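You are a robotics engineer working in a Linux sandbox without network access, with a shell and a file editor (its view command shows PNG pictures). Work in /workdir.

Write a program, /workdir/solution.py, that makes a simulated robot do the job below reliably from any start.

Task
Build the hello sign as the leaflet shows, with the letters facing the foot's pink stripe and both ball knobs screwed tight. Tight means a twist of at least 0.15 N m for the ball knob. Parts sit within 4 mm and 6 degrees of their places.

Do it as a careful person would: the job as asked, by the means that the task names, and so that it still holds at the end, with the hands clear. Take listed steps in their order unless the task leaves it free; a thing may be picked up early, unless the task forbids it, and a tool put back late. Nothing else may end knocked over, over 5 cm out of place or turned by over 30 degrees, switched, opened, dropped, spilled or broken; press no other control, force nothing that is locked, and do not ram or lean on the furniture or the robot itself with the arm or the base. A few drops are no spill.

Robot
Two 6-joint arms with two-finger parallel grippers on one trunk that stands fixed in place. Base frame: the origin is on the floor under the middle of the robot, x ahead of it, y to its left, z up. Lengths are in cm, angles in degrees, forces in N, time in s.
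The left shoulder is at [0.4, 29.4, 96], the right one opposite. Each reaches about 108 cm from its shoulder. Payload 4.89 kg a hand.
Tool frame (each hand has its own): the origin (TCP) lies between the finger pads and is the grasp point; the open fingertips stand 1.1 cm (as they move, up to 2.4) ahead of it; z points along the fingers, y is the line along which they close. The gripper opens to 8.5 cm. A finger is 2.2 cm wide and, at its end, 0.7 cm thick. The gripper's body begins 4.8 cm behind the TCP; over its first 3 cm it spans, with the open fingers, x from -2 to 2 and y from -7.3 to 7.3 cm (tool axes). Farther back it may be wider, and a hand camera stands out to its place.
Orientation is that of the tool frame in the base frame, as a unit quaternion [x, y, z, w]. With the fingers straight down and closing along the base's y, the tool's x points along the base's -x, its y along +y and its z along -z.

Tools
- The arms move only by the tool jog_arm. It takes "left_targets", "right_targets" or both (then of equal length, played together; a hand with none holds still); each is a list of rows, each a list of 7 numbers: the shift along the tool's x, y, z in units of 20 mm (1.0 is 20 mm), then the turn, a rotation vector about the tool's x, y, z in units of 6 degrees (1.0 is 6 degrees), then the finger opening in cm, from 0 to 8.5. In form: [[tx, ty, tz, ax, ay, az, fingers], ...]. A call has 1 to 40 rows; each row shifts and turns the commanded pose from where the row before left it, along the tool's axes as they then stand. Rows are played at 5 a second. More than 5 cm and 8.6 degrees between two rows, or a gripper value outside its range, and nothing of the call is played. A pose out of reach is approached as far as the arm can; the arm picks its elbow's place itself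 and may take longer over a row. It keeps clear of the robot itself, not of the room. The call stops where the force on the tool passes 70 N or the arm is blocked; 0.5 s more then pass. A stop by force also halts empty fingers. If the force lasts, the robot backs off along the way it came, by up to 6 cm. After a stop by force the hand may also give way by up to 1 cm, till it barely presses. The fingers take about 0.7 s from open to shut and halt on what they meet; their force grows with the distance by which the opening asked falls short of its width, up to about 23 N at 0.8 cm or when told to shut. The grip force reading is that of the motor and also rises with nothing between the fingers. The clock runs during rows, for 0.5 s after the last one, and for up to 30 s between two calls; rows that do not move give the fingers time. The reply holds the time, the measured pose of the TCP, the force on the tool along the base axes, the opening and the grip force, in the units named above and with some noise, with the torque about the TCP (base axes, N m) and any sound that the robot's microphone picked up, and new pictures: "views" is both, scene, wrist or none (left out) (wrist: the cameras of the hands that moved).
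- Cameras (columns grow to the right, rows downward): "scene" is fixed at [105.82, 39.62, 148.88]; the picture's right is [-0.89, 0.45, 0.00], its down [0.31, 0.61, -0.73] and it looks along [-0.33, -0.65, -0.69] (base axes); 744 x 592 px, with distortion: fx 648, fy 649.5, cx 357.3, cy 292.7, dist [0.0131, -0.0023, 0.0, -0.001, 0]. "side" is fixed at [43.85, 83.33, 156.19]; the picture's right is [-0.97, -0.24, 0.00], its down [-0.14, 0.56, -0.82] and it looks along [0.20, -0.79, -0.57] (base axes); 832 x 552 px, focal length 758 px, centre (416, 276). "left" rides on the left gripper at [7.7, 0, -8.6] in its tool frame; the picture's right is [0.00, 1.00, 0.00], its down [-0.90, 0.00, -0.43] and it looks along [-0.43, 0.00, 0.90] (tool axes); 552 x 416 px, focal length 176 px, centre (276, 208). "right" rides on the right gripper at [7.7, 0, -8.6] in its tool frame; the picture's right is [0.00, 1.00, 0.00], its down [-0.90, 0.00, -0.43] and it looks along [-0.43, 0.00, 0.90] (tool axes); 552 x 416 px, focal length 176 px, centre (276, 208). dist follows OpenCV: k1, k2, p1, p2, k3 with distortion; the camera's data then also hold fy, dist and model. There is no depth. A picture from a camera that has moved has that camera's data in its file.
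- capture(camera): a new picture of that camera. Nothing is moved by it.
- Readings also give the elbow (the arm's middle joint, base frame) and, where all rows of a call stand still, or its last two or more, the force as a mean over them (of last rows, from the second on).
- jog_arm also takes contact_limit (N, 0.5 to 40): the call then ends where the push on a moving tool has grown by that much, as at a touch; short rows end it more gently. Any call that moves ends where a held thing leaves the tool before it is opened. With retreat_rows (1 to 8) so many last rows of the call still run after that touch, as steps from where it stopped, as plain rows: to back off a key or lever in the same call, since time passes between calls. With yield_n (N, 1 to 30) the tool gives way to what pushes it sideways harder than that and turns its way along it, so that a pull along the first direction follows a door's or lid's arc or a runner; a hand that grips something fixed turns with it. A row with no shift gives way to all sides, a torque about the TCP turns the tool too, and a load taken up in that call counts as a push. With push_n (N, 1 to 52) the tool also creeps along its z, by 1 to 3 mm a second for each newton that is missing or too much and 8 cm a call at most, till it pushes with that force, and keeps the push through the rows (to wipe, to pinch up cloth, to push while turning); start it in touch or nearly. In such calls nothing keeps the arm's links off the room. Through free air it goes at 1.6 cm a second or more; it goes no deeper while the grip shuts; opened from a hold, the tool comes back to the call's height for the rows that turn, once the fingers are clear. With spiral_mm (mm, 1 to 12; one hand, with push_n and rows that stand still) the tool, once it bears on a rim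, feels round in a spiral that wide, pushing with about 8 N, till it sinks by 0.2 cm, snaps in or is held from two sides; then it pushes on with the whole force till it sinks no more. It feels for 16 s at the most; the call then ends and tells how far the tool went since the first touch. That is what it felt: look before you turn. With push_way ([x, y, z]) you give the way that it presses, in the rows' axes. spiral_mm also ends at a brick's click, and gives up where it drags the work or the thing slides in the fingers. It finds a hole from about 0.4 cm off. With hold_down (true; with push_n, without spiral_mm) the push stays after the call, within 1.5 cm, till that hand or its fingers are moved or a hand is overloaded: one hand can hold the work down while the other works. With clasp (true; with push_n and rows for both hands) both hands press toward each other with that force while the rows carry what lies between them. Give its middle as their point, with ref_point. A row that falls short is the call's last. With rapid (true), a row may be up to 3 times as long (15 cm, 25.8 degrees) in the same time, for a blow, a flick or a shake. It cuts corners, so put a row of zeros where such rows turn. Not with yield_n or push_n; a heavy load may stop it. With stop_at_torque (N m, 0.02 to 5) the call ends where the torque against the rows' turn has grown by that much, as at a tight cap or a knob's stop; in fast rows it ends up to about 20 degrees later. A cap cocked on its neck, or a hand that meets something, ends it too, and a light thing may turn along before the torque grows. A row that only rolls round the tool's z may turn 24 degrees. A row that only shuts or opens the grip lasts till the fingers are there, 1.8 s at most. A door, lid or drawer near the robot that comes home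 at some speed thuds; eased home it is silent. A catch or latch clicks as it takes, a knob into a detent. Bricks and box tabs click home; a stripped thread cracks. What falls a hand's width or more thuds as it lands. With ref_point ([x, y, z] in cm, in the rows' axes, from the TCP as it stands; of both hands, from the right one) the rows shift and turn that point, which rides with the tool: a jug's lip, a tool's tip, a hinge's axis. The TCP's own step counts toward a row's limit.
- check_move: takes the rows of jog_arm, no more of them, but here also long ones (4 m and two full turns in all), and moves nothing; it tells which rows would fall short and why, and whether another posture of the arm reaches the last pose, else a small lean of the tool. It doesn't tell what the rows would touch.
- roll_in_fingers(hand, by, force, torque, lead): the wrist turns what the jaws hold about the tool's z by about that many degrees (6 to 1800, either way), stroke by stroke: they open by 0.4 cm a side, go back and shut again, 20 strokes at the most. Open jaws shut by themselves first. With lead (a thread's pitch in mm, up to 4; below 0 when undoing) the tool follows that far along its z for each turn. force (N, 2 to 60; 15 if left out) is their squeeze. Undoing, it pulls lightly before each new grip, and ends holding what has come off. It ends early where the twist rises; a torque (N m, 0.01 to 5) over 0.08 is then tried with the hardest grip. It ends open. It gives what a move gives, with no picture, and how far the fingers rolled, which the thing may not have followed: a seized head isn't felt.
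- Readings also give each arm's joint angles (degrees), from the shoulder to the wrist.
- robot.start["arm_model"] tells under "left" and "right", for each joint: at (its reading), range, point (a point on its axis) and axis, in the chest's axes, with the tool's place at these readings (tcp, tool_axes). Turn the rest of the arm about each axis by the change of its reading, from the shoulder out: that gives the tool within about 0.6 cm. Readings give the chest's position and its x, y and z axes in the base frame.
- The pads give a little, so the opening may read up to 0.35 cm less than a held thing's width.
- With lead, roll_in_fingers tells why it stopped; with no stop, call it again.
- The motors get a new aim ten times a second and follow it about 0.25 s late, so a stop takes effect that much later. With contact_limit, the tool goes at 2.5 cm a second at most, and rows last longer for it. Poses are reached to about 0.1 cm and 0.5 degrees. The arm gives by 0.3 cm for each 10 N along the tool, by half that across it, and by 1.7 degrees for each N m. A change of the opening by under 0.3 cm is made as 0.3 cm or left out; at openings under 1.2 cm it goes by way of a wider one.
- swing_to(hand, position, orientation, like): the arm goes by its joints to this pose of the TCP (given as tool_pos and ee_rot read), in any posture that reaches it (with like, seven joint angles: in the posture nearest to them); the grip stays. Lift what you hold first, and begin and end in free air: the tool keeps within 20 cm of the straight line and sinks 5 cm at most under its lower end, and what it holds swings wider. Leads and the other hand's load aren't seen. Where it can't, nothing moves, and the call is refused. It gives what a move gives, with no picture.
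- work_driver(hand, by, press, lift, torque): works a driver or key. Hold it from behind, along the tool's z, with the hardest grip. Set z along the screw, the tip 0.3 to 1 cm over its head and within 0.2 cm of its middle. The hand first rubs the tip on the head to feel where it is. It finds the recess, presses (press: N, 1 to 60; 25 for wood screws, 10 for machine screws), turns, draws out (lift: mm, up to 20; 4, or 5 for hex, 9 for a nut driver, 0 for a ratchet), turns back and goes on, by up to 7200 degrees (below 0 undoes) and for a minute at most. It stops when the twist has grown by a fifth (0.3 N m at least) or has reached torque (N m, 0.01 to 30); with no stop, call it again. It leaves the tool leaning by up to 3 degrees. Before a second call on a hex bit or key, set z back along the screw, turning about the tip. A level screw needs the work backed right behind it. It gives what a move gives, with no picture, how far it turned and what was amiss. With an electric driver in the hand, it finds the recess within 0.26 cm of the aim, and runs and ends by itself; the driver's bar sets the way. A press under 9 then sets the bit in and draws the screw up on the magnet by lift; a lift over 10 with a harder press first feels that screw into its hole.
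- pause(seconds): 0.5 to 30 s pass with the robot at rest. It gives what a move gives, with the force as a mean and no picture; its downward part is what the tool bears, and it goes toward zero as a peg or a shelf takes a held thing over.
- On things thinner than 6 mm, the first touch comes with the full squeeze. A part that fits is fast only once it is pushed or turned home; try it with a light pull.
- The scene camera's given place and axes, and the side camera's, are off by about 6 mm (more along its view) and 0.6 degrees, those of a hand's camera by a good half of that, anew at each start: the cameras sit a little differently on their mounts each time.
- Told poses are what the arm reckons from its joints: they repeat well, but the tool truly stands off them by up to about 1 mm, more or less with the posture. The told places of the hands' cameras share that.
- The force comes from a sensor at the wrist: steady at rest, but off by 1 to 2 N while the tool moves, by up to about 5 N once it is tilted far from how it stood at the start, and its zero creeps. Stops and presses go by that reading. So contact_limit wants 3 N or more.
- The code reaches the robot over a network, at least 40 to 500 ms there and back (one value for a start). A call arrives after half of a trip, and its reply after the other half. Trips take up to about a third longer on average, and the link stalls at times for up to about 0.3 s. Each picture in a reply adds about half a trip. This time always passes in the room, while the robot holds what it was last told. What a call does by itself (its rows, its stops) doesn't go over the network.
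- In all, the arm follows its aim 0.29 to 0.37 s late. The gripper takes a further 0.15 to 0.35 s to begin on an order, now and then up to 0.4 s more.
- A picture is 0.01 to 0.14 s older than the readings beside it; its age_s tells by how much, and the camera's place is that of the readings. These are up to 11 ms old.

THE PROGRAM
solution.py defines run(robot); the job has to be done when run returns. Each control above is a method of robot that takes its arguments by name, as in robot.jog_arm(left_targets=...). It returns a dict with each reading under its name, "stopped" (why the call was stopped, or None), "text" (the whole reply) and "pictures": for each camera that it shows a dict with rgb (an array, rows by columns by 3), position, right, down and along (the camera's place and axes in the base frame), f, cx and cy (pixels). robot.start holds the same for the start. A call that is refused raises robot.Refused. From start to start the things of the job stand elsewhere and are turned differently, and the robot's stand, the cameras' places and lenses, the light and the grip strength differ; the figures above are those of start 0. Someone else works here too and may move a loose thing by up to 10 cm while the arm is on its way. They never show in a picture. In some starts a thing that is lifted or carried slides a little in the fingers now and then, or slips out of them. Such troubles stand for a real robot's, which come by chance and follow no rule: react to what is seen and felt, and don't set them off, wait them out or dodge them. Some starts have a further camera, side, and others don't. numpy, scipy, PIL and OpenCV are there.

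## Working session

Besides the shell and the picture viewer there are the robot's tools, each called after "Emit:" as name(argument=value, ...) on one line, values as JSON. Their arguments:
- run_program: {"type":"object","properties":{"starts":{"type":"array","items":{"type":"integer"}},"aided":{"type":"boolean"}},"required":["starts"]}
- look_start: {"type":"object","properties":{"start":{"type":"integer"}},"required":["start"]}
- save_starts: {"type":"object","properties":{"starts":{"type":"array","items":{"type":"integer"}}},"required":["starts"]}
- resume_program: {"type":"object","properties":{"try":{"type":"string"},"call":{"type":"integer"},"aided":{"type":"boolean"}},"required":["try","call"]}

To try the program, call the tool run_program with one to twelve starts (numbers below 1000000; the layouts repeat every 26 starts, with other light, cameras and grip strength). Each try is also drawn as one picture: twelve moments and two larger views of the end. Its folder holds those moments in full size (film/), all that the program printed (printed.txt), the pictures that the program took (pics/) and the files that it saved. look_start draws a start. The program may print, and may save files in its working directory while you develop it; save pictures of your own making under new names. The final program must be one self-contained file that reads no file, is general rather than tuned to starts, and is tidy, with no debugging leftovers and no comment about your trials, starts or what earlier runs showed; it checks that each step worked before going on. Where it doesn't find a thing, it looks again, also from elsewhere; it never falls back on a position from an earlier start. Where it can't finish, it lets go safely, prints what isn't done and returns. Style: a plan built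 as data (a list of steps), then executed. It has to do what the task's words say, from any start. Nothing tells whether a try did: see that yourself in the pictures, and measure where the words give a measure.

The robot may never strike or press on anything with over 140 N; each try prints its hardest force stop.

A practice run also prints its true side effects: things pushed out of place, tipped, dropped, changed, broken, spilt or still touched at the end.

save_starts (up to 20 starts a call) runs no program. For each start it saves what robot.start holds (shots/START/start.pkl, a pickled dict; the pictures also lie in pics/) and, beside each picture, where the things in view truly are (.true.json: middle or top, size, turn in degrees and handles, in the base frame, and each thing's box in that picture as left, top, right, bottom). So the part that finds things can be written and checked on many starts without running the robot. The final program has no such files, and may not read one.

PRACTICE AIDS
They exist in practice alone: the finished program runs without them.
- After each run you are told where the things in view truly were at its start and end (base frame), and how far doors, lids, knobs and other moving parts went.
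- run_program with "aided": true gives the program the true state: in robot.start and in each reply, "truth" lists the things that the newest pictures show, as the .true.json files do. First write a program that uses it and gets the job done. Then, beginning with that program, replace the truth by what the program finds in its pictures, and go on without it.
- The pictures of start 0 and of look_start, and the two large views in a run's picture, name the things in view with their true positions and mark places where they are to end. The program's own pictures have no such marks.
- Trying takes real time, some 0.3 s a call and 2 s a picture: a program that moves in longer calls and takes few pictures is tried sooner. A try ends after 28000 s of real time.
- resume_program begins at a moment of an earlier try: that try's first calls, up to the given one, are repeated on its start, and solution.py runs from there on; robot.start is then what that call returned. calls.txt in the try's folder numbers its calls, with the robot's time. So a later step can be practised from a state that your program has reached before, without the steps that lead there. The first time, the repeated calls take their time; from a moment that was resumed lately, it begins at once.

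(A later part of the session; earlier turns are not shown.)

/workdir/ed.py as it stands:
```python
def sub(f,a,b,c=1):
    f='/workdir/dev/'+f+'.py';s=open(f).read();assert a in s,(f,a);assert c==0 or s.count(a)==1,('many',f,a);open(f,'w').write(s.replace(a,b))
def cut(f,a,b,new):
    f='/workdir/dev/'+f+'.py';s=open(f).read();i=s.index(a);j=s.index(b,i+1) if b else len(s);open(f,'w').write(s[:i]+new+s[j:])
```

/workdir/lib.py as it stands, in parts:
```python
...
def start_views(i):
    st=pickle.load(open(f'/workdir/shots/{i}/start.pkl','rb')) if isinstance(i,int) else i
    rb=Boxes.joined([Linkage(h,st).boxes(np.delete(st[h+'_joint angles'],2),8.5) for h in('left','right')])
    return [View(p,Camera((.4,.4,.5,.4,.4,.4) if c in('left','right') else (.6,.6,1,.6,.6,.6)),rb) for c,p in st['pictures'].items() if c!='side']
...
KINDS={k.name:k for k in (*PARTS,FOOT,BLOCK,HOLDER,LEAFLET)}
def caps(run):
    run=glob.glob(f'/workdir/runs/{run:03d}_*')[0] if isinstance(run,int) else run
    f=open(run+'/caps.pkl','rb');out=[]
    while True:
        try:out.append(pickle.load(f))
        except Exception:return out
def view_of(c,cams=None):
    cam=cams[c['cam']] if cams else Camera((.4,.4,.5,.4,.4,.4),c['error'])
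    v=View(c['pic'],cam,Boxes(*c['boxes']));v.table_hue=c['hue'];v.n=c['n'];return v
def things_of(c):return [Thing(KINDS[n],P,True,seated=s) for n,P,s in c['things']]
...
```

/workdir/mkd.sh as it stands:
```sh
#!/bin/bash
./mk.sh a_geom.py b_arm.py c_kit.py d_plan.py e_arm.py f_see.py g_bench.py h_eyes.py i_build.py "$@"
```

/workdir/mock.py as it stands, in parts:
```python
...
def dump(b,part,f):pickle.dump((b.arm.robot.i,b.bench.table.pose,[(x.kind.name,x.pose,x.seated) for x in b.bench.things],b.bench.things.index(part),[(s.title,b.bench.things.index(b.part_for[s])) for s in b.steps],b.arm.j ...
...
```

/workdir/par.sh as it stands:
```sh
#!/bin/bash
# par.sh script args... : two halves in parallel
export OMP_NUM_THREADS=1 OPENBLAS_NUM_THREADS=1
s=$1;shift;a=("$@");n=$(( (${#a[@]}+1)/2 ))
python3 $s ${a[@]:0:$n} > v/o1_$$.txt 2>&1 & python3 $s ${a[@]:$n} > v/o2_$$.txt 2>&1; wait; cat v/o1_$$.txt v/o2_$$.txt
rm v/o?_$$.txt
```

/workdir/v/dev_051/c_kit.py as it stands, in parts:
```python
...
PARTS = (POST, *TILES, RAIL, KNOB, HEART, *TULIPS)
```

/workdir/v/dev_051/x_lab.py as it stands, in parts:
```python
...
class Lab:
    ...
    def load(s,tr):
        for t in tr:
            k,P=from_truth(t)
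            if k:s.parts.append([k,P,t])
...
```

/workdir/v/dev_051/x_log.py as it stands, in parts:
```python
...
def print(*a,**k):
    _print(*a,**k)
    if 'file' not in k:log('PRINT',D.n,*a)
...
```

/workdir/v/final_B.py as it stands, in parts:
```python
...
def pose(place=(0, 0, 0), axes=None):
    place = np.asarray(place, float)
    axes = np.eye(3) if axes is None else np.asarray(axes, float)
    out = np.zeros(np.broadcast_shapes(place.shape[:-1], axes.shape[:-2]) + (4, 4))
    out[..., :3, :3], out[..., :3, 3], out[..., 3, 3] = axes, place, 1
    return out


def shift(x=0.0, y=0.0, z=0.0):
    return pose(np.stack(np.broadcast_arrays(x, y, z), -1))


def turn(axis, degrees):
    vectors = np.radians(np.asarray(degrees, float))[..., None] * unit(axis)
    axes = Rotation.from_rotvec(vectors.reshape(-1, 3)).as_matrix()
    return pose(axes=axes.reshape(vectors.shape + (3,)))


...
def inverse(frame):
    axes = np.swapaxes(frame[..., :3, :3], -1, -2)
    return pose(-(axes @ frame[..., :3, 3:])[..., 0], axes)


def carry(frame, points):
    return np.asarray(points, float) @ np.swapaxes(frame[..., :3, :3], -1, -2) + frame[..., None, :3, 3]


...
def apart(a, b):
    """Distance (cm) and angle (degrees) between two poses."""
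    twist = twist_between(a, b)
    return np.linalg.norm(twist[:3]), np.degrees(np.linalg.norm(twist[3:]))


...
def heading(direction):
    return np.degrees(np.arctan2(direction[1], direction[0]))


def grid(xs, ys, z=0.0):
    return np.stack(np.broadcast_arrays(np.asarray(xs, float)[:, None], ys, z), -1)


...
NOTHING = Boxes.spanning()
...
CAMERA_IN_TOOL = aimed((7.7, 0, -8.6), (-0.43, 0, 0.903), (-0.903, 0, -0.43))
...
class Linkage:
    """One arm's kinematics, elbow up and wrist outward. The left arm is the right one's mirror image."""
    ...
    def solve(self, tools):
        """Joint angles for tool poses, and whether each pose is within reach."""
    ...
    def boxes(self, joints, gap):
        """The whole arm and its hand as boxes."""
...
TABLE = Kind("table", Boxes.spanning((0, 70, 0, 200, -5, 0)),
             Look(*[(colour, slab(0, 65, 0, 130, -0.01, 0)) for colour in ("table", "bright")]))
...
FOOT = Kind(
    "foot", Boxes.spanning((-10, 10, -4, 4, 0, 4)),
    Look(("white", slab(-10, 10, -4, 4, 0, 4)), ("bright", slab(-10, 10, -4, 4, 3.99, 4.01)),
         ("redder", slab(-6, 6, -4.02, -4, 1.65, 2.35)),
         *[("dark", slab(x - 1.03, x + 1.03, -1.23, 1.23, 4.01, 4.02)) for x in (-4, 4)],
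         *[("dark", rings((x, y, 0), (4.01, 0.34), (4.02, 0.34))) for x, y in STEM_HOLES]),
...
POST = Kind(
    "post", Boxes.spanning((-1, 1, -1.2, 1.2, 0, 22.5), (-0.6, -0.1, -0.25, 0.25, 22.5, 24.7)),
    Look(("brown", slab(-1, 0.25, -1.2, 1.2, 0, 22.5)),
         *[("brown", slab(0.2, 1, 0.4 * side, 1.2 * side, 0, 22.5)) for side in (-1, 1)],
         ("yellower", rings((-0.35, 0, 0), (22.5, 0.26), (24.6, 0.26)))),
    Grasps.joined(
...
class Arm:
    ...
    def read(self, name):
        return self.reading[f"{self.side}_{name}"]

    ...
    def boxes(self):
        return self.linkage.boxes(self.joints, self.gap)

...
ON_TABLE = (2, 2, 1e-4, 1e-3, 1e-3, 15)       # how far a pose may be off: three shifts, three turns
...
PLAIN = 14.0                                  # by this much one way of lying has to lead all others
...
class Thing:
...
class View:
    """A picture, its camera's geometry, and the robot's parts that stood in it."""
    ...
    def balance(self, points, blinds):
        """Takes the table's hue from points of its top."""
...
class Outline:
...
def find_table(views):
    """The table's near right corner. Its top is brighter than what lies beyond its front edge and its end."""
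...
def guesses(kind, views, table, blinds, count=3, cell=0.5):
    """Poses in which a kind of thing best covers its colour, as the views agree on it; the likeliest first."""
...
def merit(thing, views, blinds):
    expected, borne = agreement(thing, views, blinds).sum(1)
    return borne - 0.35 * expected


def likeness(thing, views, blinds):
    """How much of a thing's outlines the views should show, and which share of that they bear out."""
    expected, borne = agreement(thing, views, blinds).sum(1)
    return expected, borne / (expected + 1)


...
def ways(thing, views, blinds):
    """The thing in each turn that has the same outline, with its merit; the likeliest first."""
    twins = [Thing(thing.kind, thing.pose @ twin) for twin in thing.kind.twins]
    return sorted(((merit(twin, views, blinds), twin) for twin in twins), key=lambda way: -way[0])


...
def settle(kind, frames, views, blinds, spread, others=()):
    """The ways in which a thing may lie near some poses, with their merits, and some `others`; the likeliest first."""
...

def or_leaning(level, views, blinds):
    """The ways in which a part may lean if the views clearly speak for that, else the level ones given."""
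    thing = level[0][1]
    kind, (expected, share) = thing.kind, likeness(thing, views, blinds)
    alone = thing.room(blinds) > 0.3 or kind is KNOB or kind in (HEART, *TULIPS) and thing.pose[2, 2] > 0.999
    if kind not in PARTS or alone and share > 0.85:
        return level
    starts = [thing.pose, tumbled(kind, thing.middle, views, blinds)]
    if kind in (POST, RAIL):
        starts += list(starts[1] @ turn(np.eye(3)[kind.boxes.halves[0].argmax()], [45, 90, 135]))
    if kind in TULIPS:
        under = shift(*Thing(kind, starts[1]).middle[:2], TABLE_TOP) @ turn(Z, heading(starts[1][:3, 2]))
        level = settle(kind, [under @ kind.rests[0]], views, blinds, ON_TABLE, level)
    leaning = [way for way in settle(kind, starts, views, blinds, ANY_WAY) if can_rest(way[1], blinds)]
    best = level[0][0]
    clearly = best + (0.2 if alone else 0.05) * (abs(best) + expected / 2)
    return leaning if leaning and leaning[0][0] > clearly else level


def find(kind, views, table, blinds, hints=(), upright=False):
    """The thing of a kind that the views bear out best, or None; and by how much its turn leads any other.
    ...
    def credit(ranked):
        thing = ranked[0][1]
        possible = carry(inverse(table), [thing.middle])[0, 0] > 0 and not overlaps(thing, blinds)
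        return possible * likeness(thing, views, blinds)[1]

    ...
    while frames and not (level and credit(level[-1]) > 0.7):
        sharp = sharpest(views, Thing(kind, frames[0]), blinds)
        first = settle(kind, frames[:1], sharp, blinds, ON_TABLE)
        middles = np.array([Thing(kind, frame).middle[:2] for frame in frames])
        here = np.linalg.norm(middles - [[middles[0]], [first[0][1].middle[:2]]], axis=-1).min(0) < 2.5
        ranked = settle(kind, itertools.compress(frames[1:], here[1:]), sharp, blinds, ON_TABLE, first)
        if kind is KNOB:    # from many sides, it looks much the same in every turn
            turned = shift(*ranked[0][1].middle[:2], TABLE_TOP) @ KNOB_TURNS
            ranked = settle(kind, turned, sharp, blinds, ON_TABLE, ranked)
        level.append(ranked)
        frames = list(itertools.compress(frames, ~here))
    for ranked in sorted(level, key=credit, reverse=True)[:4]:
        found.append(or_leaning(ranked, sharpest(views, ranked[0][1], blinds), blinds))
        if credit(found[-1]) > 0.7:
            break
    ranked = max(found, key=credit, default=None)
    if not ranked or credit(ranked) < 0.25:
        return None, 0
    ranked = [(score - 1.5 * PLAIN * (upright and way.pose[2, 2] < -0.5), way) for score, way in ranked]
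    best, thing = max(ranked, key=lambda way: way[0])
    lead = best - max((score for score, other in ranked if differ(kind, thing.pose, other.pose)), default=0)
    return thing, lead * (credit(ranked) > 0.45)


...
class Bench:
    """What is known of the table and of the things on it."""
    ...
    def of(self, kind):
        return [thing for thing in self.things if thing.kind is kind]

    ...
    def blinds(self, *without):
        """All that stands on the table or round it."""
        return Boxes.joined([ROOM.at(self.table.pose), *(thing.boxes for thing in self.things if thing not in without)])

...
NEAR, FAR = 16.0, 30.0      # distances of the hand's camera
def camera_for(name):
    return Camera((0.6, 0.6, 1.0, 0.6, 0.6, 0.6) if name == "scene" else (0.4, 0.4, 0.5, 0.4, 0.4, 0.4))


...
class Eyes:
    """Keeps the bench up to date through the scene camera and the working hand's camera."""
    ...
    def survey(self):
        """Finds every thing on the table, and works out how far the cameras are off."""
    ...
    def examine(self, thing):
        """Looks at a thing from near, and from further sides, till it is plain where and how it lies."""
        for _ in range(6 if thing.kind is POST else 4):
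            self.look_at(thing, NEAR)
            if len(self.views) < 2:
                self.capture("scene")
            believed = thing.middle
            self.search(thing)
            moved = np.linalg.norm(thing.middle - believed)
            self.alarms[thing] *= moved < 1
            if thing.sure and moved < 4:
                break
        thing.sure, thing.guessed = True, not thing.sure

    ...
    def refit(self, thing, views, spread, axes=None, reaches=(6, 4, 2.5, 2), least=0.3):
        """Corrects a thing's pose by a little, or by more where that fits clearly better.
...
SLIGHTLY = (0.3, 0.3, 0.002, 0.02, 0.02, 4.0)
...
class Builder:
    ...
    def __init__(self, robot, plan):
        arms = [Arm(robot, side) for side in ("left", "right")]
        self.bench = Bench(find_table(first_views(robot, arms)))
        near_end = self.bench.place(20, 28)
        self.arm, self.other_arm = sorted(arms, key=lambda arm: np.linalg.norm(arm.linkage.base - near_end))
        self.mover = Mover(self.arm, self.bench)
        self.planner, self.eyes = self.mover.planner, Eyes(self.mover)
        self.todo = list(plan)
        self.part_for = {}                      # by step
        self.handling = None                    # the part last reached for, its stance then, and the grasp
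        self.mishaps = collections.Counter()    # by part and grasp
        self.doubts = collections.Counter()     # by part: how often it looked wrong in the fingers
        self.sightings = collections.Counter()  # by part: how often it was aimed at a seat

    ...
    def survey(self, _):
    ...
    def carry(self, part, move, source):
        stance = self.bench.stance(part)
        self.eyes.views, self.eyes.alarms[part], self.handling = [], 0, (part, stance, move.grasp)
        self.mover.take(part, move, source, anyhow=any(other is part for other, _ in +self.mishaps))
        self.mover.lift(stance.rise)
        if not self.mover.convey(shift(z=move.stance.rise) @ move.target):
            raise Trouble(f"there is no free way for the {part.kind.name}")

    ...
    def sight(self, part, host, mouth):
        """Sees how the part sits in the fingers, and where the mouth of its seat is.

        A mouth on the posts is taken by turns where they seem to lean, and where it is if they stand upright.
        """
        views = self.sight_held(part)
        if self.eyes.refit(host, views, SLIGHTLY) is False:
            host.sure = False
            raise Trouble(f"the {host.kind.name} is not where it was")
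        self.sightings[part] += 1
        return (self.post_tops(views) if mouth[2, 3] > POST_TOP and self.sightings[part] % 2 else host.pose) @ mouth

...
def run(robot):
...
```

```bash
cd /workdir && cat >> lib.py <<'EOF'
def pic_views(run,cams=None,upto=10**9,gap=4):
    """views from pics/ of a run without log; needs shots/START/start.pkl"""
    n0=int(run.split('start')[1]);st=pickle.load(open(f'/workdir/shots/{n0}/start.pkl','rb'));out={}
    fs=sorted(glob.glob(f'/workdir/runs/{run}/pics/*.json'),key=lambda f:int(f.split('/')[-1].split('_')[0]));fs=[f for f in fs if '/000_' not in f]
    h=fs[0].split('_')[-1][:-5];L=Linkage(h,st);cams=cams or {h:camera_for(h),'scene':camera_for('scene')};rb=NOTHING
    for f in fs:
        n=int(f.split('/')[-1].split('_')[0]);c=f.split('_')[-1][:-5]
        if n>upto:break
        J=json.load(open(f));J['rgb']=cv2.imread(f[:-5]+'.png')[...,::-1]
        if c==h:T=pose(J['position'],Rotation.from_matrix(np.stack([J['right'],J['down'],J['along']],1)).as_matrix())@inverse(CAMERA_IN_TOOL);rb=L.boxes(L.solve(T)[0],8.5 if n<42 else gap)
        v=out[n]=View(J,cams[c],rb);v.n=n;v.tool=T
    return out,cams,st
def replay_survey(run,upto):
    V,cams,st=pic_views(run,upto=upto);e=Eyes.__new__(Eyes);e.bench=b=Bench(find_table(start_views(st)));e.cameras=cams;e.alarms=collections.Counter()
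    for v in V.values():v.balance(carry(b.table.pose,grid(np.arange(2.,38),np.arange(4.,82))),NOTHING)
    first=list(V.values())[:12]
    def look(*a):e.views=list(first)
    e.look=look;e.capture=lambda *a:None;e.survey();return V,e,b
EOF
cat > t107.py <<'EOF'
exec(open('lib.py').read())
V,e,b=replay_survey('053_start1031',260)
for t in b.things:print(t.kind.name,t.middle,round(heading(t.pose[:3,0])))
pickle.dump((b.table.pose,[(t.kind.name,t.pose) for t in b.things],{k:c.error for k,c in e.cameras.items()}),open('v/s1031.pkl','wb'))
foot=b.of(FOOT)[0];bl=b.blinds(foot);true=Thing(FOOT,shift(76.1,-24,74)@turn(Z,-112));bad=Thing(FOOT,true.pose@shift(-8))
for ns in ([66],[71,72],[75],[71,72,75],[80,81],[98,99],[109,110],[114,115],[135,136],[140],[143]):
    W=[V[n] for n in ns];print(ns,*['%s %.0f %.2f m%.0f |'%(k,*likeness(t,W,bl),merit(t,W,bl)) for k,t in(('old',foot),('true',true),('bad',bad))])
W=[V[n] for n in(71,72,75)]
print([Thing(FOOT,g).middle for g in guesses(FOOT,W,b.table.pose,bl)])
t,lead=find(FOOT,W,b.table.pose,bl,[foot.pose]);print(t.middle,heading(t.pose[:3,0]),lead,likeness(t,W,bl))
EOF
time python3 t107.py
```

```text
leaflet [106.78 -30.07  85.63] 4
foot [ 79.97 -20.49  76.  ] -112
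red tulip [ 64.13 -43.05  88.8 ] 25
purple tulip [ 63.93 -37.63  86.3 ] 78
yellow tulip [ 63.97 -32.    83.8 ] 66
tulip block [ 63.96 -40.51  75.6 ] 90
tile holder [70.54  0.44 74.5 ] 3
heart [ 63.97 -48.73  78.9 ] 90
letter H [68.27 14.04 75.9 ] 118
letter E [59.2 -9.9 75.9] -70
letter L [83.82  1.76 74.5 ] -91
letter O [102.01   0.21  75.9 ] 1
letter L [75.35 -0.33 76.88] -169
post [ 91.18 -38.49  75.2 ] 4
post [91.04 -5.11 75.2 ] 177
rail [ 64.76 -22.49  74.6 ] 129
knob [ 67.71 -12.89  75.35] -27
knob [ 79.57 -40.45  75.35] -117
[66] old 250 0.16 m-48 | true 192 0.93 m112 | bad 155 0.53 m29 |
[71, 72] old 91 0.09 m-24 | true 45 0.76 m19 | bad 41 0.73 m17 |
[75] old 198 0.13 m-43 | true 151 0.86 m79 | bad 211 0.49 m29 |
[71, 72, 75] old 289 0.12 m-67 | true 196 0.85 m98 | bad 252 0.53 m46 |
[80, 81] old 92 0.09 m-24 | true 47 0.75 m20 | bad 41 0.73 m17 |
[98, 99] old 274 0.09 m-71 | true 156 0.82 m74 | bad 231 0.35 m1 |
[109, 110] old 437 0.07 m-122 | true 376 0.79 m165 | bad 399 0.38 m11 |
[114, 115] old 504 0.08 m-138 | true 411 0.80 m186 | bad 434 0.39 m16 |
[135, 136] old 476 0.10 m-119 | true 485 0.78 m208 | bad 469 0.44 m42 |
[140] old 173 0.23 m-21 | true 246 0.89 m133 | bad 202 0.43 m17 |
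[143] old 242 0.09 m-63 | true 251 0.92 m145 | bad 221 0.52 m39 |
[array([ 76.03, -20.87,  76.  ]), array([ 77.53, -15.87,  76.  ]), array([ 78.53, -18.87,  76.  ])]
[ 79.1  -16.66  76.  ] -112.86232316307952 18.274062619370113 (np.float64(248.3121119282456), np.float64(0.5346976164283088))
real	0m43.203s
user	1m7.291s
sys	0m0.635s
```

```bash
cd /workdir; python3 - <<'EOF'
import glob,re,numpy as np,collections
D=collections.defaultdict(list)
for f in sorted(glob.glob('runs/04[2-8]_start*/log.txt')+glob.glob('runs/05[12]*/log.txt')):
    for l in open(f):
        m=re.match(r'REFIT \d+ (\S+) (foot|tulip block) (\S+) like (\d+) (\S+)',l)
        if m:D['refit '+m[2]].append((int(m[4]),float(m[5]),f[5:-8]))
        m=re.match(r'FIND \d+ (foot|tulip block|tile holder|post|rail) (\d+) lead (\S+) like (\d+) (\S+)',l)
        if m:D['find '+m[1]].append((int(m[4]),float(m[5]),f[5:-8]))
for k,v in D.items():
    a=np.array([x[:2] for x in v]);print(k,len(a),'share pct',np.percentile(a[:,1],[0,1,5,25,50]).round(2),'exp',np.percentile(a[:,0],[0,5,50]))
    print('   low:',[(e,s,r) for e,s,r in sorted(v,key=lambda x:x[1])[:14]])
EOF
```

```text
find foot 51 share pct [0.29 0.3  0.46 0.76 0.84] exp [ 340.  830. 1854.]
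   low: [(1429, 0.29, '046_start2'), (1543, 0.32, '042_start9'), (1542, 0.45, '043_start12'), (1403, 0.46, '042_start14'), (2180, 0.46, '043_start6'), (1670, 0.47, '043_start17'), (1668, 0.48, '042_start17'), (1611, 0.57, '046_start60'), (340, 0.58, '043_start12'), (1677, 0.65, '043_start13'), (1707, 0.71, '051_start1020'), (1623, 0.74, '042_start16'), (1960, 0.75, '043_start12'), (1246, 0.77, '043_start2')]
find tulip block 24 share pct [0.8  0.8  0.81 0.85 0.87] exp [610.  612.6 860.5]
   low: [(1012, 0.8, '042_start1'), (849, 0.81, '043_start11'), (920, 0.81, '043_start12'), (780, 0.81, '043_start13'), (719, 0.81, '046_start60'), (612, 0.84, '042_start17'), (1149, 0.85, '043_start6'), (610, 0.86, '043_start17'), (821, 0.86, '046_start62'), (891, 0.86, '046_start78'), (1104, 0.86, '047_start44'), (807, 0.87, '042_start16'), (900, 0.87, '042_start9'), (716, 0.87, '043_start2')]
find tile holder 24 share pct [0.64 0.64 0.64 0.68 0.78] exp [1120.  1283.  1511.5]
   low: [(1372, 0.64, '042_start9'), (1280, 0.64, '043_start11'), (1466, 0.65, '042_start1'), (2088, 0.65, '043_start2'), (1399, 0.66, '046_start62'), (1545, 0.67, '043_start12'), (1639, 0.68, '042_start17'), (1477, 0.68, '043_start13'), (1641, 0.68, '043_start17'), (1716, 0.68, '043_start6'), (1545, 0.69, '042_start14'), (1625, 0.76, '042_start16'), (1300, 0.79, '046_start67'), (1563, 0.81, '046_start2')]
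find post 152 share pct [0.68 0.72 0.77 0.85 0.91] exp [ 30.  130.1 754.5]
   low: [(909, 0.68, '046_start62'), (30, 0.71, '046_start62'), (823, 0.73, '042_start1'), (884, 0.73, '042_start1'), (129, 0.73, '047_start78'), (936, 0.74, '042_start1'), (1061, 0.76, '042_start1'), (208, 0.76, '047_start78'), (114, 0.77, '047_start44'), (196, 0.77, '047_start44'), (107, 0.78, '046_start62'), (71, 0.78, '046_start78'), (897, 0.8, '042_start17'), (897, 0.8, '043_start17')]
find rail 115 share pct [0.25 0.25 0.27 0.36 0.5 ] exp [ 21.  34. 111.]
   low: [(645, 0.25, '043_start2'), (511, 0.25, '043_start2'), (209, 0.26, '043_start2'), (230, 0.26, '043_start2'), (110, 0.27, '043_start2'), (192, 0.27, '043_start2'), (271, 0.27, '043_start2'), (404, 0.27, '043_start2'), (547, 0.27, '043_start2'), (229, 0.29, '043_start2'), (429, 0.29, '043_start2'), (128, 0.3, '043_start2'), (150, 0.32, '043_start2'), (261, 0.33, '043_start2')]
refit foot 404 share pct [0.19 0.47 0.57 0.7  0.77] exp [ 80.   232.45 355.  ]
   low: [(279, 0.19, '043_start12'), (279, 0.37, '042_start9'), (306, 0.43, '043_start12'), (239, 0.45, '043_start6'), (253, 0.47, '042_start14'), (317, 0.49, '043_start12'), (336, 0.51, '042_start9'), (266, 0.54, '042_start16'), (360, 0.54, '042_start9'), (322, 0.54, '043_start12'), (315, 0.54, '043_start12'), (320, 0.55, '042_start9'), (322, 0.55, '043_start12'), (349, 0.55, '043_start6')]
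refit tulip block 1 share pct [0.77 0.77 0.77 0.77 0.77] exp [312. 312. 312.]
   low: [(312, 0.77, '043_start12')]
```

```bash
cd /workdir && cat > t108.py <<'EOF'
exec(open('lib.py').read())
import os
# re-finding a moved foot / block / holder from a stale hint
KIND=KINDS[os.environ.get('K','foot')]
runs=sorted(glob.glob('runs/04[367]_start*')+glob.glob('runs/051*'));res=collections.Counter();t0=time.time()
for i in map(int,sys.argv[1:]):
    if i>=len(runs):continue
    C=caps(runs[i]);rnd=np.random.default_rng(i)
    G=[k for k in range(13,min(len(C),70)) if C[k]['cam']=='scene' and C[k]['who'].startswith('glance')]
    for k in rnd.permutation(G)[:4]:
        T=things_of(C[k]);b=Bench(Thing(TABLE,C[k]['table']));b.things=T;b.unknown=NOTHING;(th,)=b.of(KIND);bl=b.blinds(th)
        pair=[view_of(C[k-1]),view_of(C[k])]
        same=[c for c in C[12:70] if c['cam']!='scene' and not c['held'] and sum(x[2] for x in c['things'])==sum(x[2] for x in C[k]['things']) and apart([t for t in things_of(c) if t.kind is KIND][0].pose,th.pose)[0]<.5]
        near=[v for v in map(view_of,same) if likeness(th,[v],bl)[0]>80]
        if not near:continue
        W=pair+[near[rnd.integers(len(near))]]
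        a=rnd.uniform(0,360);hint=pose(turn(Z,a)[:3,0]*rnd.uniform(3,10))@th.pose@turn(Z,rnd.choice([0,0,rnd.uniform(-25,25)]))
        t,lead=find(KIND,W,b.table.pose,bl,[hint])
        ok=t is not None and np.linalg.norm(t.middle-th.middle)<.7 and min(apart(t.pose@x,th.pose)[1] for x in KIND.alike)<5
        key='none' if t is None else ('ok' if ok else 'WRONG')+(' sure' if lead>PLAIN else ' unsure');res[key]+=1
        if not ok or lead<=PLAIN:print(runs[i][5:],C[k]['n'],key,'true %.0f %.2f'%likeness(th,W,bl),*([] if t is None else ['got %.0f %.2f'%likeness(t,W,bl),carry(inverse(th.pose),[t.pose[:3,3]])[0],'%.0f'%apart(t.pose,th.pose)[1],'lead %.0f'%lead]))
print(dict(res),'%.0fs'%(time.time()-t0))
EOF
ls -d runs/04[367]_start* runs/051* | wc -l; ./par.sh t108.py $(seq 0 21)
```

```text
19
043_start12 172 WRONG unsure true 324 0.75 got 348 0.37 [ 7.02  0.04 -0.  ] 0 lead 0
043_start13 285 none true 335 0.72
043_start13 149 WRONG unsure true 448 0.78 got 507 0.33 [-7.08 -0.04 -0.  ] 179 lead 0
Traceback (most recent call last):
  File "/workdir/t108.py", line 13, in <module>
    same=[c for c in C[12:70] if c['cam']!='scene' and not c['held'] and sum(x[2] for x in c['things'])==sum(x[2] for x in C[k]['things']) and apart([t for t in things_of(c) if t.kind is KIND][0].pose,th.pose)[0]<.5]
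                                                                                                                                                     ~~~~~~~~~~~~~~~~~~~~~~~~~~~~~~~~~~~~~~~~~~~^^^
IndexError: list index out of range
Traceback (most recent call last):
  File "/workdir/t108.py", line 13, in <module>
    same=[c for c in C[12:70] if c['cam']!='scene' and not c['held'] and sum(x[2] for x in c['things'])==sum(x[2] for x in C[k]['things']) and apart([t for t in things_of(c) if t.kind is KIND][0].pose,th.pose)[0]<.5]
                                                                                                                                                     ~~~~~~~~~~~~~~~~~~~~~~~~~~~~~~~~~~~~~~~~~~~^^^
IndexError: list index out of range
```

```bash
cd /workdir && sed -i 's/if c\[.cam.\]!=.scene. and not c\[.held.\]/if c["things"] and c["cam"]!="scene" and not c["held"]/' t108.py && ./par.sh t108.py $(seq 0 18)
```

```text
043_start12 172 WRONG unsure true 324 0.75 got 348 0.37 [ 7.02  0.04 -0.  ] 0 lead 0
043_start13 285 none true 335 0.72
043_start13 149 WRONG unsure true 448 0.78 got 507 0.33 [-7.08 -0.04 -0.  ] 179 lead 0
Traceback (most recent call last):
  File "/workdir/t108.py", line 13, in <module>
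    same=[c for c in C[12:70] if c["things"] and c["cam"]!="scene" and not c["held"] and sum(x[2] for x in c['things'])==sum(x[2] for x in C[k]['things']) and apart([t for t in things_of(c) if t.kind is KIND][0].pose,th.pose)[0]<.5]
                                                                                                                                                                     ~~~~~~~~~~~~~~~~~~~~~~~~~~~~~~~~~~~~~~~~~~~^^^
IndexError: list index out of range
047_start44 177 none true 340 0.89
047_start49 57 ok unsure true 250 0.75 got 250 0.75 [ 0.03 -0.03 -0.  ] 0 lead 7
051_start1020 318 ok unsure true 216 0.74 got 216 0.73 [-0.01 -0.   -0.  ] 0 lead 11
{'ok sure': 32, 'none': 1, 'ok unsure': 2} 20s
```

```bash
cd /workdir && sed -i 's/if c\["things"\] and/if len(c["things"])>17 and/; s/permutation(G)\[:4\]/permutation(G)[:8]/' t108.py && echo OLD && ./par.sh t108.py $(seq 0 18) && cat > e2.py <<'EOF'
from ed import *
sub('f_see','''def or_leaning(level, views, blinds):''','''def slid(thing, views, blinds):
    """The best of the poses into which a long thing slides along itself; its sides fit about as well in all of them."""
    halves = thing.kind.boxes.halves[0]
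    slides = pose(np.arange(-halves.max(), halves.max() + 0.1, 0.5)[:, None] * np.eye(3)[halves.argmax()])
    return max(thing.pose @ slides, key=lambda frame: ways(Thing(thing.kind, frame), views, blinds)[0][0])


def or_leaning(level, views, blinds):''')
sub('f_see','''            ranked = settle(kind, turned, sharp, blinds, ON_TABLE, ranked)
''','''            ranked = settle(kind, turned, sharp, blinds, ON_TABLE, ranked)
        if kind not in PARTS and credit(ranked) < 0.75:
            ranked = settle(kind, [slid(ranked[0][1], sharp, blinds)], sharp, blinds, ON_TABLE, ranked)
''')
sub('f_see','''    return thing, lead * (credit(ranked) > 0.45)''','''    return thing, lead * (credit(ranked) > (0.65 if kind is FOOT else 0.45))''')
EOF
python3 e2.py && echo NEW && ./par.sh t108.py $(seq 0 18); grep -n "^BLOCK\|^HOLDER" -A2 dev/c_kit.py | cut -c1-150
```

```text
OLD
043_start11 48 WRONG sure true 481 0.77 got 486 0.48 [ 0.02 -0.37 -0.  ] 5 lead 61
043_start12 172 WRONG unsure true 324 0.75 got 348 0.37 [ 7.02  0.04 -0.  ] 0 lead 0
043_start12 194 WRONG unsure true 329 0.63 got 339 0.40 [ 0.78 -0.93 -0.  ] 173 lead 0
043_start12 280 WRONG unsure true 369 0.82 got 626 0.32 [ 6.19  2.51 -0.  ] 93 lead 0
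043_start13 285 none true 335 0.72
043_start13 149 WRONG unsure true 448 0.78 got 507 0.33 [-7.08 -0.04 -0.  ] 179 lead 0
043_start13 246 WRONG unsure true 305 0.74 got 297 0.30 [ 7.04  1.42 -0.  ] 0 lead 0
043_start13 300 WRONG unsure true 491 0.68 got 418 0.59 [ 0.06  1.08 -0.  ] 178 lead 13
043_start17 84 ok unsure true 367 0.83 got 367 0.83 [-0.02  0.   -0.  ] 0 lead 7
043_start2 186 WRONG unsure true 258 0.74 got 275 0.36 [-8.03  0.02 -0.  ] 180 lead 0
043_start2 200 WRONG unsure true 257 0.72 got 263 0.27 [-2.19  5.66 -0.  ] 172 lead 0
043_start2 227 none true 540 0.78
046_start2 86 WRONG unsure true 556 0.79 got 439 0.38 [ 7.03 -0.   -0.  ] 0 lead 0
046_start2 221 WRONG unsure true 217 0.73 got 113 0.34 [-0.04  8.22  0.  ] 180 lead 0
046_start57 208 WRONG unsure true 200 0.61 got 358 0.42 [-5.67 -0.07  0.  ] 0 lead 0
046_start57 92 none true 339 0.73
046_start60 254 WRONG unsure true 401 0.56 got 447 0.35 [ 4.75  0.01 -0.  ] 0 lead 0
046_start62 179 WRONG unsure true 330 0.84 got 292 0.36 [ 5.74 -0.02  0.  ] 0 lead 0
{'ok sure': 61, 'WRONG sure': 1, 'WRONG unsure': 13, 'none': 3, 'ok unsure': 1} 43s
046_start78 254 WRONG unsure true 201 0.77 got 122 0.42 [ 4.15 -5.15 -0.  ] 3 lead 0
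047_start44 177 none true 340 0.89
047_start44 154 WRONG unsure true 229 0.76 got 80 0.72 [ 8.87 -0.    0.  ] 180 lead 1
047_start45 137 none true 241 0.65
047_start49 57 ok unsure true 250 0.75 got 250 0.75 [ 0.03 -0.03 -0.  ] 0 lead 7
047_start49 291 WRONG sure true 172 0.91 got 101 0.77 [-5.14 -0.04  0.  ] 0 lead 21
047_start78 224 WRONG sure true 291 0.84 got 360 0.51 [ 2.46 -0.    0.  ] 0 lead 49
051_start1020 318 ok unsure true 216 0.74 got 216 0.73 [-0.01 -0.   -0.  ] 0 lead 11
{'ok sure': 63, 'WRONG unsure': 2, 'none': 2, 'ok unsure': 2, 'WRONG sure': 2} 35s
NEW
043_start11 166 ok unsure true 475 0.64 got 453 0.61 [0.01 0.08 0.  ] 0 lead 0
043_start12 233 ok unsure true 652 0.63 got 639 0.65 [-0.05  0.03 -0.  ] 0 lead 0
043_start12 194 WRONG unsure true 329 0.63 got 309 0.58 [-0.08 -0.27 -0.  ] 178 lead 0
043_start12 280 none true 369 0.82
043_start13 285 WRONG unsure true 335 0.72 got 260 0.27 [  7.59 -15.54  -0.  ] 12 lead 0
043_start13 300 WRONG unsure true 491 0.68 got 419 0.59 [ 0.06  1.08 -0.  ] 178 lead 0
043_start17 84 ok unsure true 367 0.83 got 367 0.83 [-0.02 -0.    0.  ] 0 lead 7
043_start2 186 ok unsure true 258 0.74 got 259 0.74 [-0.04  0.01 -0.  ] 0 lead 8
043_start2 200 none true 257 0.72
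043_start2 227 none true 540 0.78
046_start2 221 WRONG unsure true 217 0.73 got 69 0.65 [-7.11  8.31  0.  ] 1 lead 4
046_start57 53 ok unsure true 489 0.62 got 489 0.62 [ 0.04  0.04 -0.  ] 0 lead 0
046_start57 208 ok unsure true 200 0.61 got 198 0.60 [-0.1  -0.04  0.  ] 0 lead 0
046_start57 92 WRONG unsure true 339 0.73 got 351 0.45 [-6.96  0.08  0.  ] 0 lead 0
046_start60 254 ok unsure true 401 0.56 got 403 0.56 [ 0.03  0.01 -0.  ] 0 lead 0
046_start60 269 ok unsure true 401 0.56 got 403 0.56 [ 0.03  0.01 -0.  ] 0 lead 0
{'ok sure': 63, 'ok unsure': 8, 'WRONG unsure': 5, 'none': 3} 98s
046_start78 254 WRONG unsure true 201 0.77 got 122 0.42 [ 4.15 -5.16 -0.  ] 3 lead 0
047_start44 177 WRONG unsure true 340 0.89 got 198 0.43 [5.49 4.96 0.  ] 180 lead 0
047_start44 154 ok unsure true 229 0.76 got 229 0.75 [-0.   -0.03  0.  ] 0 lead 8
047_start49 57 ok unsure true 250 0.75 got 250 0.75 [ 0.03 -0.03 -0.  ] 0 lead 7
047_start49 291 WRONG sure true 172 0.91 got 101 0.77 [-5.14 -0.04  0.  ] 0 lead 21
051_start1020 318 ok unsure true 216 0.74 got 216 0.74 [-0.01 -0.   -0.  ] 0 lead 11
{'ok sure': 65, 'WRONG unsure': 2, 'ok unsure': 3, 'WRONG sure': 1} 71s
151:BLOCK_HOLES = (-2.75, 2.75)
152:BLOCK = Kind(
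153-    "tulip block", Boxes.spanning((-10.8, 10.8, -2.5, 2.5, 0, 3.2)),
154-    Look(("pale", slab(-10.8, 10.8, -2.5, 2.5, 0, 3.2)), ("bright", slab(-10.8, 10.8, -2.5, 2.5, 3.19, 3.21)),
--
158:HOLDER = Kind(
159-    "tile holder", Boxes.spanning((-11, 11, -4.4, 4.4, 0, 1.0), *[
160-        (x - 1.0, x + 1.0, y - 0.6, y + 0.6, 1.0, 2.3) for x in np.arange(-2, 3) * 4.6 for y in (-3.8, 3.8)]),
```

```bash
cd /workdir && python3 - <<'EOF'
s=open('t108.py').read()
s=s.replace("""        a=rnd.uniform(0,360)""","""        far=sorted((view_of(c) for c in C[:12] if c['cam']!='scene'),key=lambda v:-likeness(th,[v],bl)[0])
        if os.environ.get('FAR'):W.append(far[k%3])
        if likeness(th,far[k%3:k%3+1],bl)[1]<.4:continue
        a=rnd.uniform(0,360)""").replace("(view_of(c) for c in C[:12] if","(view_of(dict(c,error=C[k-1]['error'])) for c in C[:12] if")
open('t108.py','w').write(s)
EOF
FAR=1 ./par.sh t108.py $(seq 0 18)
```

```text
043_start13 300 WRONG unsure true 676 0.73 got 566 0.53 [ 0.02  1.16 -0.  ] 179 lead 0
043_start2 227 none true 711 0.82
{'ok sure': 70, 'WRONG unsure': 1, 'none': 1} 76s
051_start1020 318 WRONG unsure true 432 0.82 got 355 0.29 [-0.15 -4.86 -0.  ] 5 lead 0
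{'ok sure': 70, 'WRONG unsure': 1} 65s
```

```bash
cd /workdir && cat > e3.py <<'EOF'
from ed import *
sub('h_eyes','''        for _ in range(6 if thing.kind is POST else 4):
''','''        if thing.kind not in PARTS:     # too big to be seen whole from near
            self.look(thing.middle, FAR, thing)
        for _ in range(6 if thing.kind is POST else 4):
''')
sub('i_build','''        if self.eyes.refit(host, views, SLIGHTLY) is False:
            host.sure = False
''','''        if self.eyes.refit(host, views, SLIGHTLY, least=0.5 if self.doubts[host] < 2 else 0.3) is False:
            self.doubts[host] += 1
            host.sure = False
''')
sub('i_build','''# by part: how often it looked wrong in the fingers''','''# by thing: how often it looked wrong just before a fitting''')
EOF
python3 e3.py && (time ./par.sh mock.py 17 5) 2>&1 | tail -6 | cut -c1-200; (time ./par.sh t46.py 046_start2 047_start44 051_start1020 043_start12) 2>&1 | cut -c1-330; ./mkd.sh; cp solution.py v/final_C.py; cp -r dev v/dev_054; md5sum solution.py; awk 'length>120' solution.py | wc -l; diff v/final_B.py solution.py
```

```text
17 30s calls 407 rows 2530 pics 103 O^ post~ post post~ post O L~ L~ L L E H rail knob~ knob knob~ knob red^ heart yellow red purple 
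5 32s calls 369 rows 2481 pics 99 post post~ post O L L E H rail knob~ knob knob~ knob~ knob heart~ heart yellow red purple 

real	0m33.608s
user	0m59.992s
sys	0m3.515s
046_start2 foot 0.81 0.81 [-0.03 -0.3   0.12 -0.5   0.2  -0.14] [ 0.1  -0.07 -0.07 -0.36  0.04 -0.21]
foo:111/0.83/0.0 red:138/0.79/0.1 pur:119/0.75/0.1 yel:103/0.71/0.1 til:545/0.78/0.0 hea:36/0.89/0.0 H:33/0.94/0.1 E:24/0.86/0.1 L:22/0.84/0.0 O:74/0.86/0.1 L:40/0.91/0.0 pos:9/0.97/0.0 pos:22/0.94/0.1 rai:57/0.98/0.0 kno:15/0.94/0.0 kno:7/0.95/0.1
Traceback (most recent call last):
  File "/workdir/t46.py", line 28, in <module>
    R=[x for x in caps('/workdir/runs/'+run)[14:60] if x['cam']=='scene'][0];pts=np.array([t.middle for t in things_of(R)[1:]]);s=cams['scene'];O=[v for v in V if v.camera is s][0];got=O.project(pts)[0];s.error=R['error'];print('  scene px %.1f'%np.linalg.norm(O.project(pts)[0]-got,axis=1).max(),'%.0fs'%(time.time()-t0))
                                                                                                                                                                                         ~~~~~~~~~^^^^^
  File "f_see", line 74, in project
  File "a_geom", line 59, in carry
ValueError: matmul: Input operand 1 has a mismatch in its core dimension 0, with gufunc signature (n?,k),(k,m?)->(n?,m?) (size 3 is different from 0)
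051_start1020 foot 0.71 0.71 [ 0.07 -0.69  0.01 -0.33  0.17 -0.35] [ 0.04 -0.07 -0.19  0.23  0.12 -0.24]
foo:141/0.87/0.0 red:166/0.78/0.0 pur:206/0.81/0.1 yel:220/0.78/0.1 tul:407/0.87/0.1 til:452/0.86/0.1 hea:45/0.89/0.1 H:47/0.88/0.1 E:14/0.83/0.1 L:30/0.80/0.1 O:21/0.86/0.1 L:26/0.90/0.0 pos:10/0.97/0.0 pos:21/0.88/0.0 rai:101/0.97/0.1 kno:11/0.91/0.0 kno:10/0.93/0.1
  scene px 0.0 40s
043_start12 foot 0.73 0.73 [-0.07 -0.28  0.46 -0.72  0.11  0.12] [-0.01  0.11  0.22 -0.44 -0.02 -0.  ]
foo:97/0.80/0.1 red:147/0.72/0.1 pur:149/0.60/0.1 yel:145/0.66/0.0 tul:352/0.86/0.1 til:463/0.80/0.1 hea:34/0.82/0.1 H:49/0.93/0.1 E:27/0.83/0.1 L:10/0.84/0.2 O:41/0.80/0.1 L:18/0.84/0.0 pos:18/0.92/0.1 pos:10/0.85/0.2 rai:114/0.94/0.1 kno:16/0.95/0.1 kno:8/0.91/0.1
  scene px 0.0 44s

real	1m24.168s
user	1m57.822s
sys	0m1.701s
e0898e7023646d200a4abf48bb7cd5e3  solution.py
0
1350a1351,1357
> def slid(thing, views, blinds):
>     """The best of the poses into which a long thing slides along itself; its sides fit about as well in all of them."""
>     halves = thing.kind.boxes.halves[0]
>     slides = pose(np.arange(-halves.max(), halves.max() + 0.1, 0.5)[:, None] * np.eye(3)[halves.argmax()])
>     return max(thing.pose @ slides, key=lambda frame: ways(Thing(thing.kind, frame), views, blinds)[0][0])
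> 
> 
1389a1397,1398
>         if kind not in PARTS and credit(ranked) < 0.75:
>             ranked = settle(kind, [slid(ranked[0][1], sharp, blinds)], sharp, blinds, ON_TABLE, ranked)
1402c1411
<     return thing, lead * (credit(ranked) > 0.45)
---
>     return thing, lead * (credit(ranked) > (0.65 if kind is FOOT else 0.45))
1780a1790,1791
>         if thing.kind not in PARTS:     # too big to be seen whole from near
>             self.look(thing.middle, FAR, thing)
1926c1937
<         self.doubts = collections.Counter()     # by part: how often it looked wrong in the fingers
---
>         self.doubts = collections.Counter()     # by thing: how often it looked wrong just before a fitting
2209c2220,2221
<         if self.eyes.refit(host, views, SLIGHTLY) is False:
---
>         if self.eyes.refit(host, views, SLIGHTLY, least=0.5 if self.doubts[host] < 2 else 0.3) is False:
>             self.doubts[host] += 1
```

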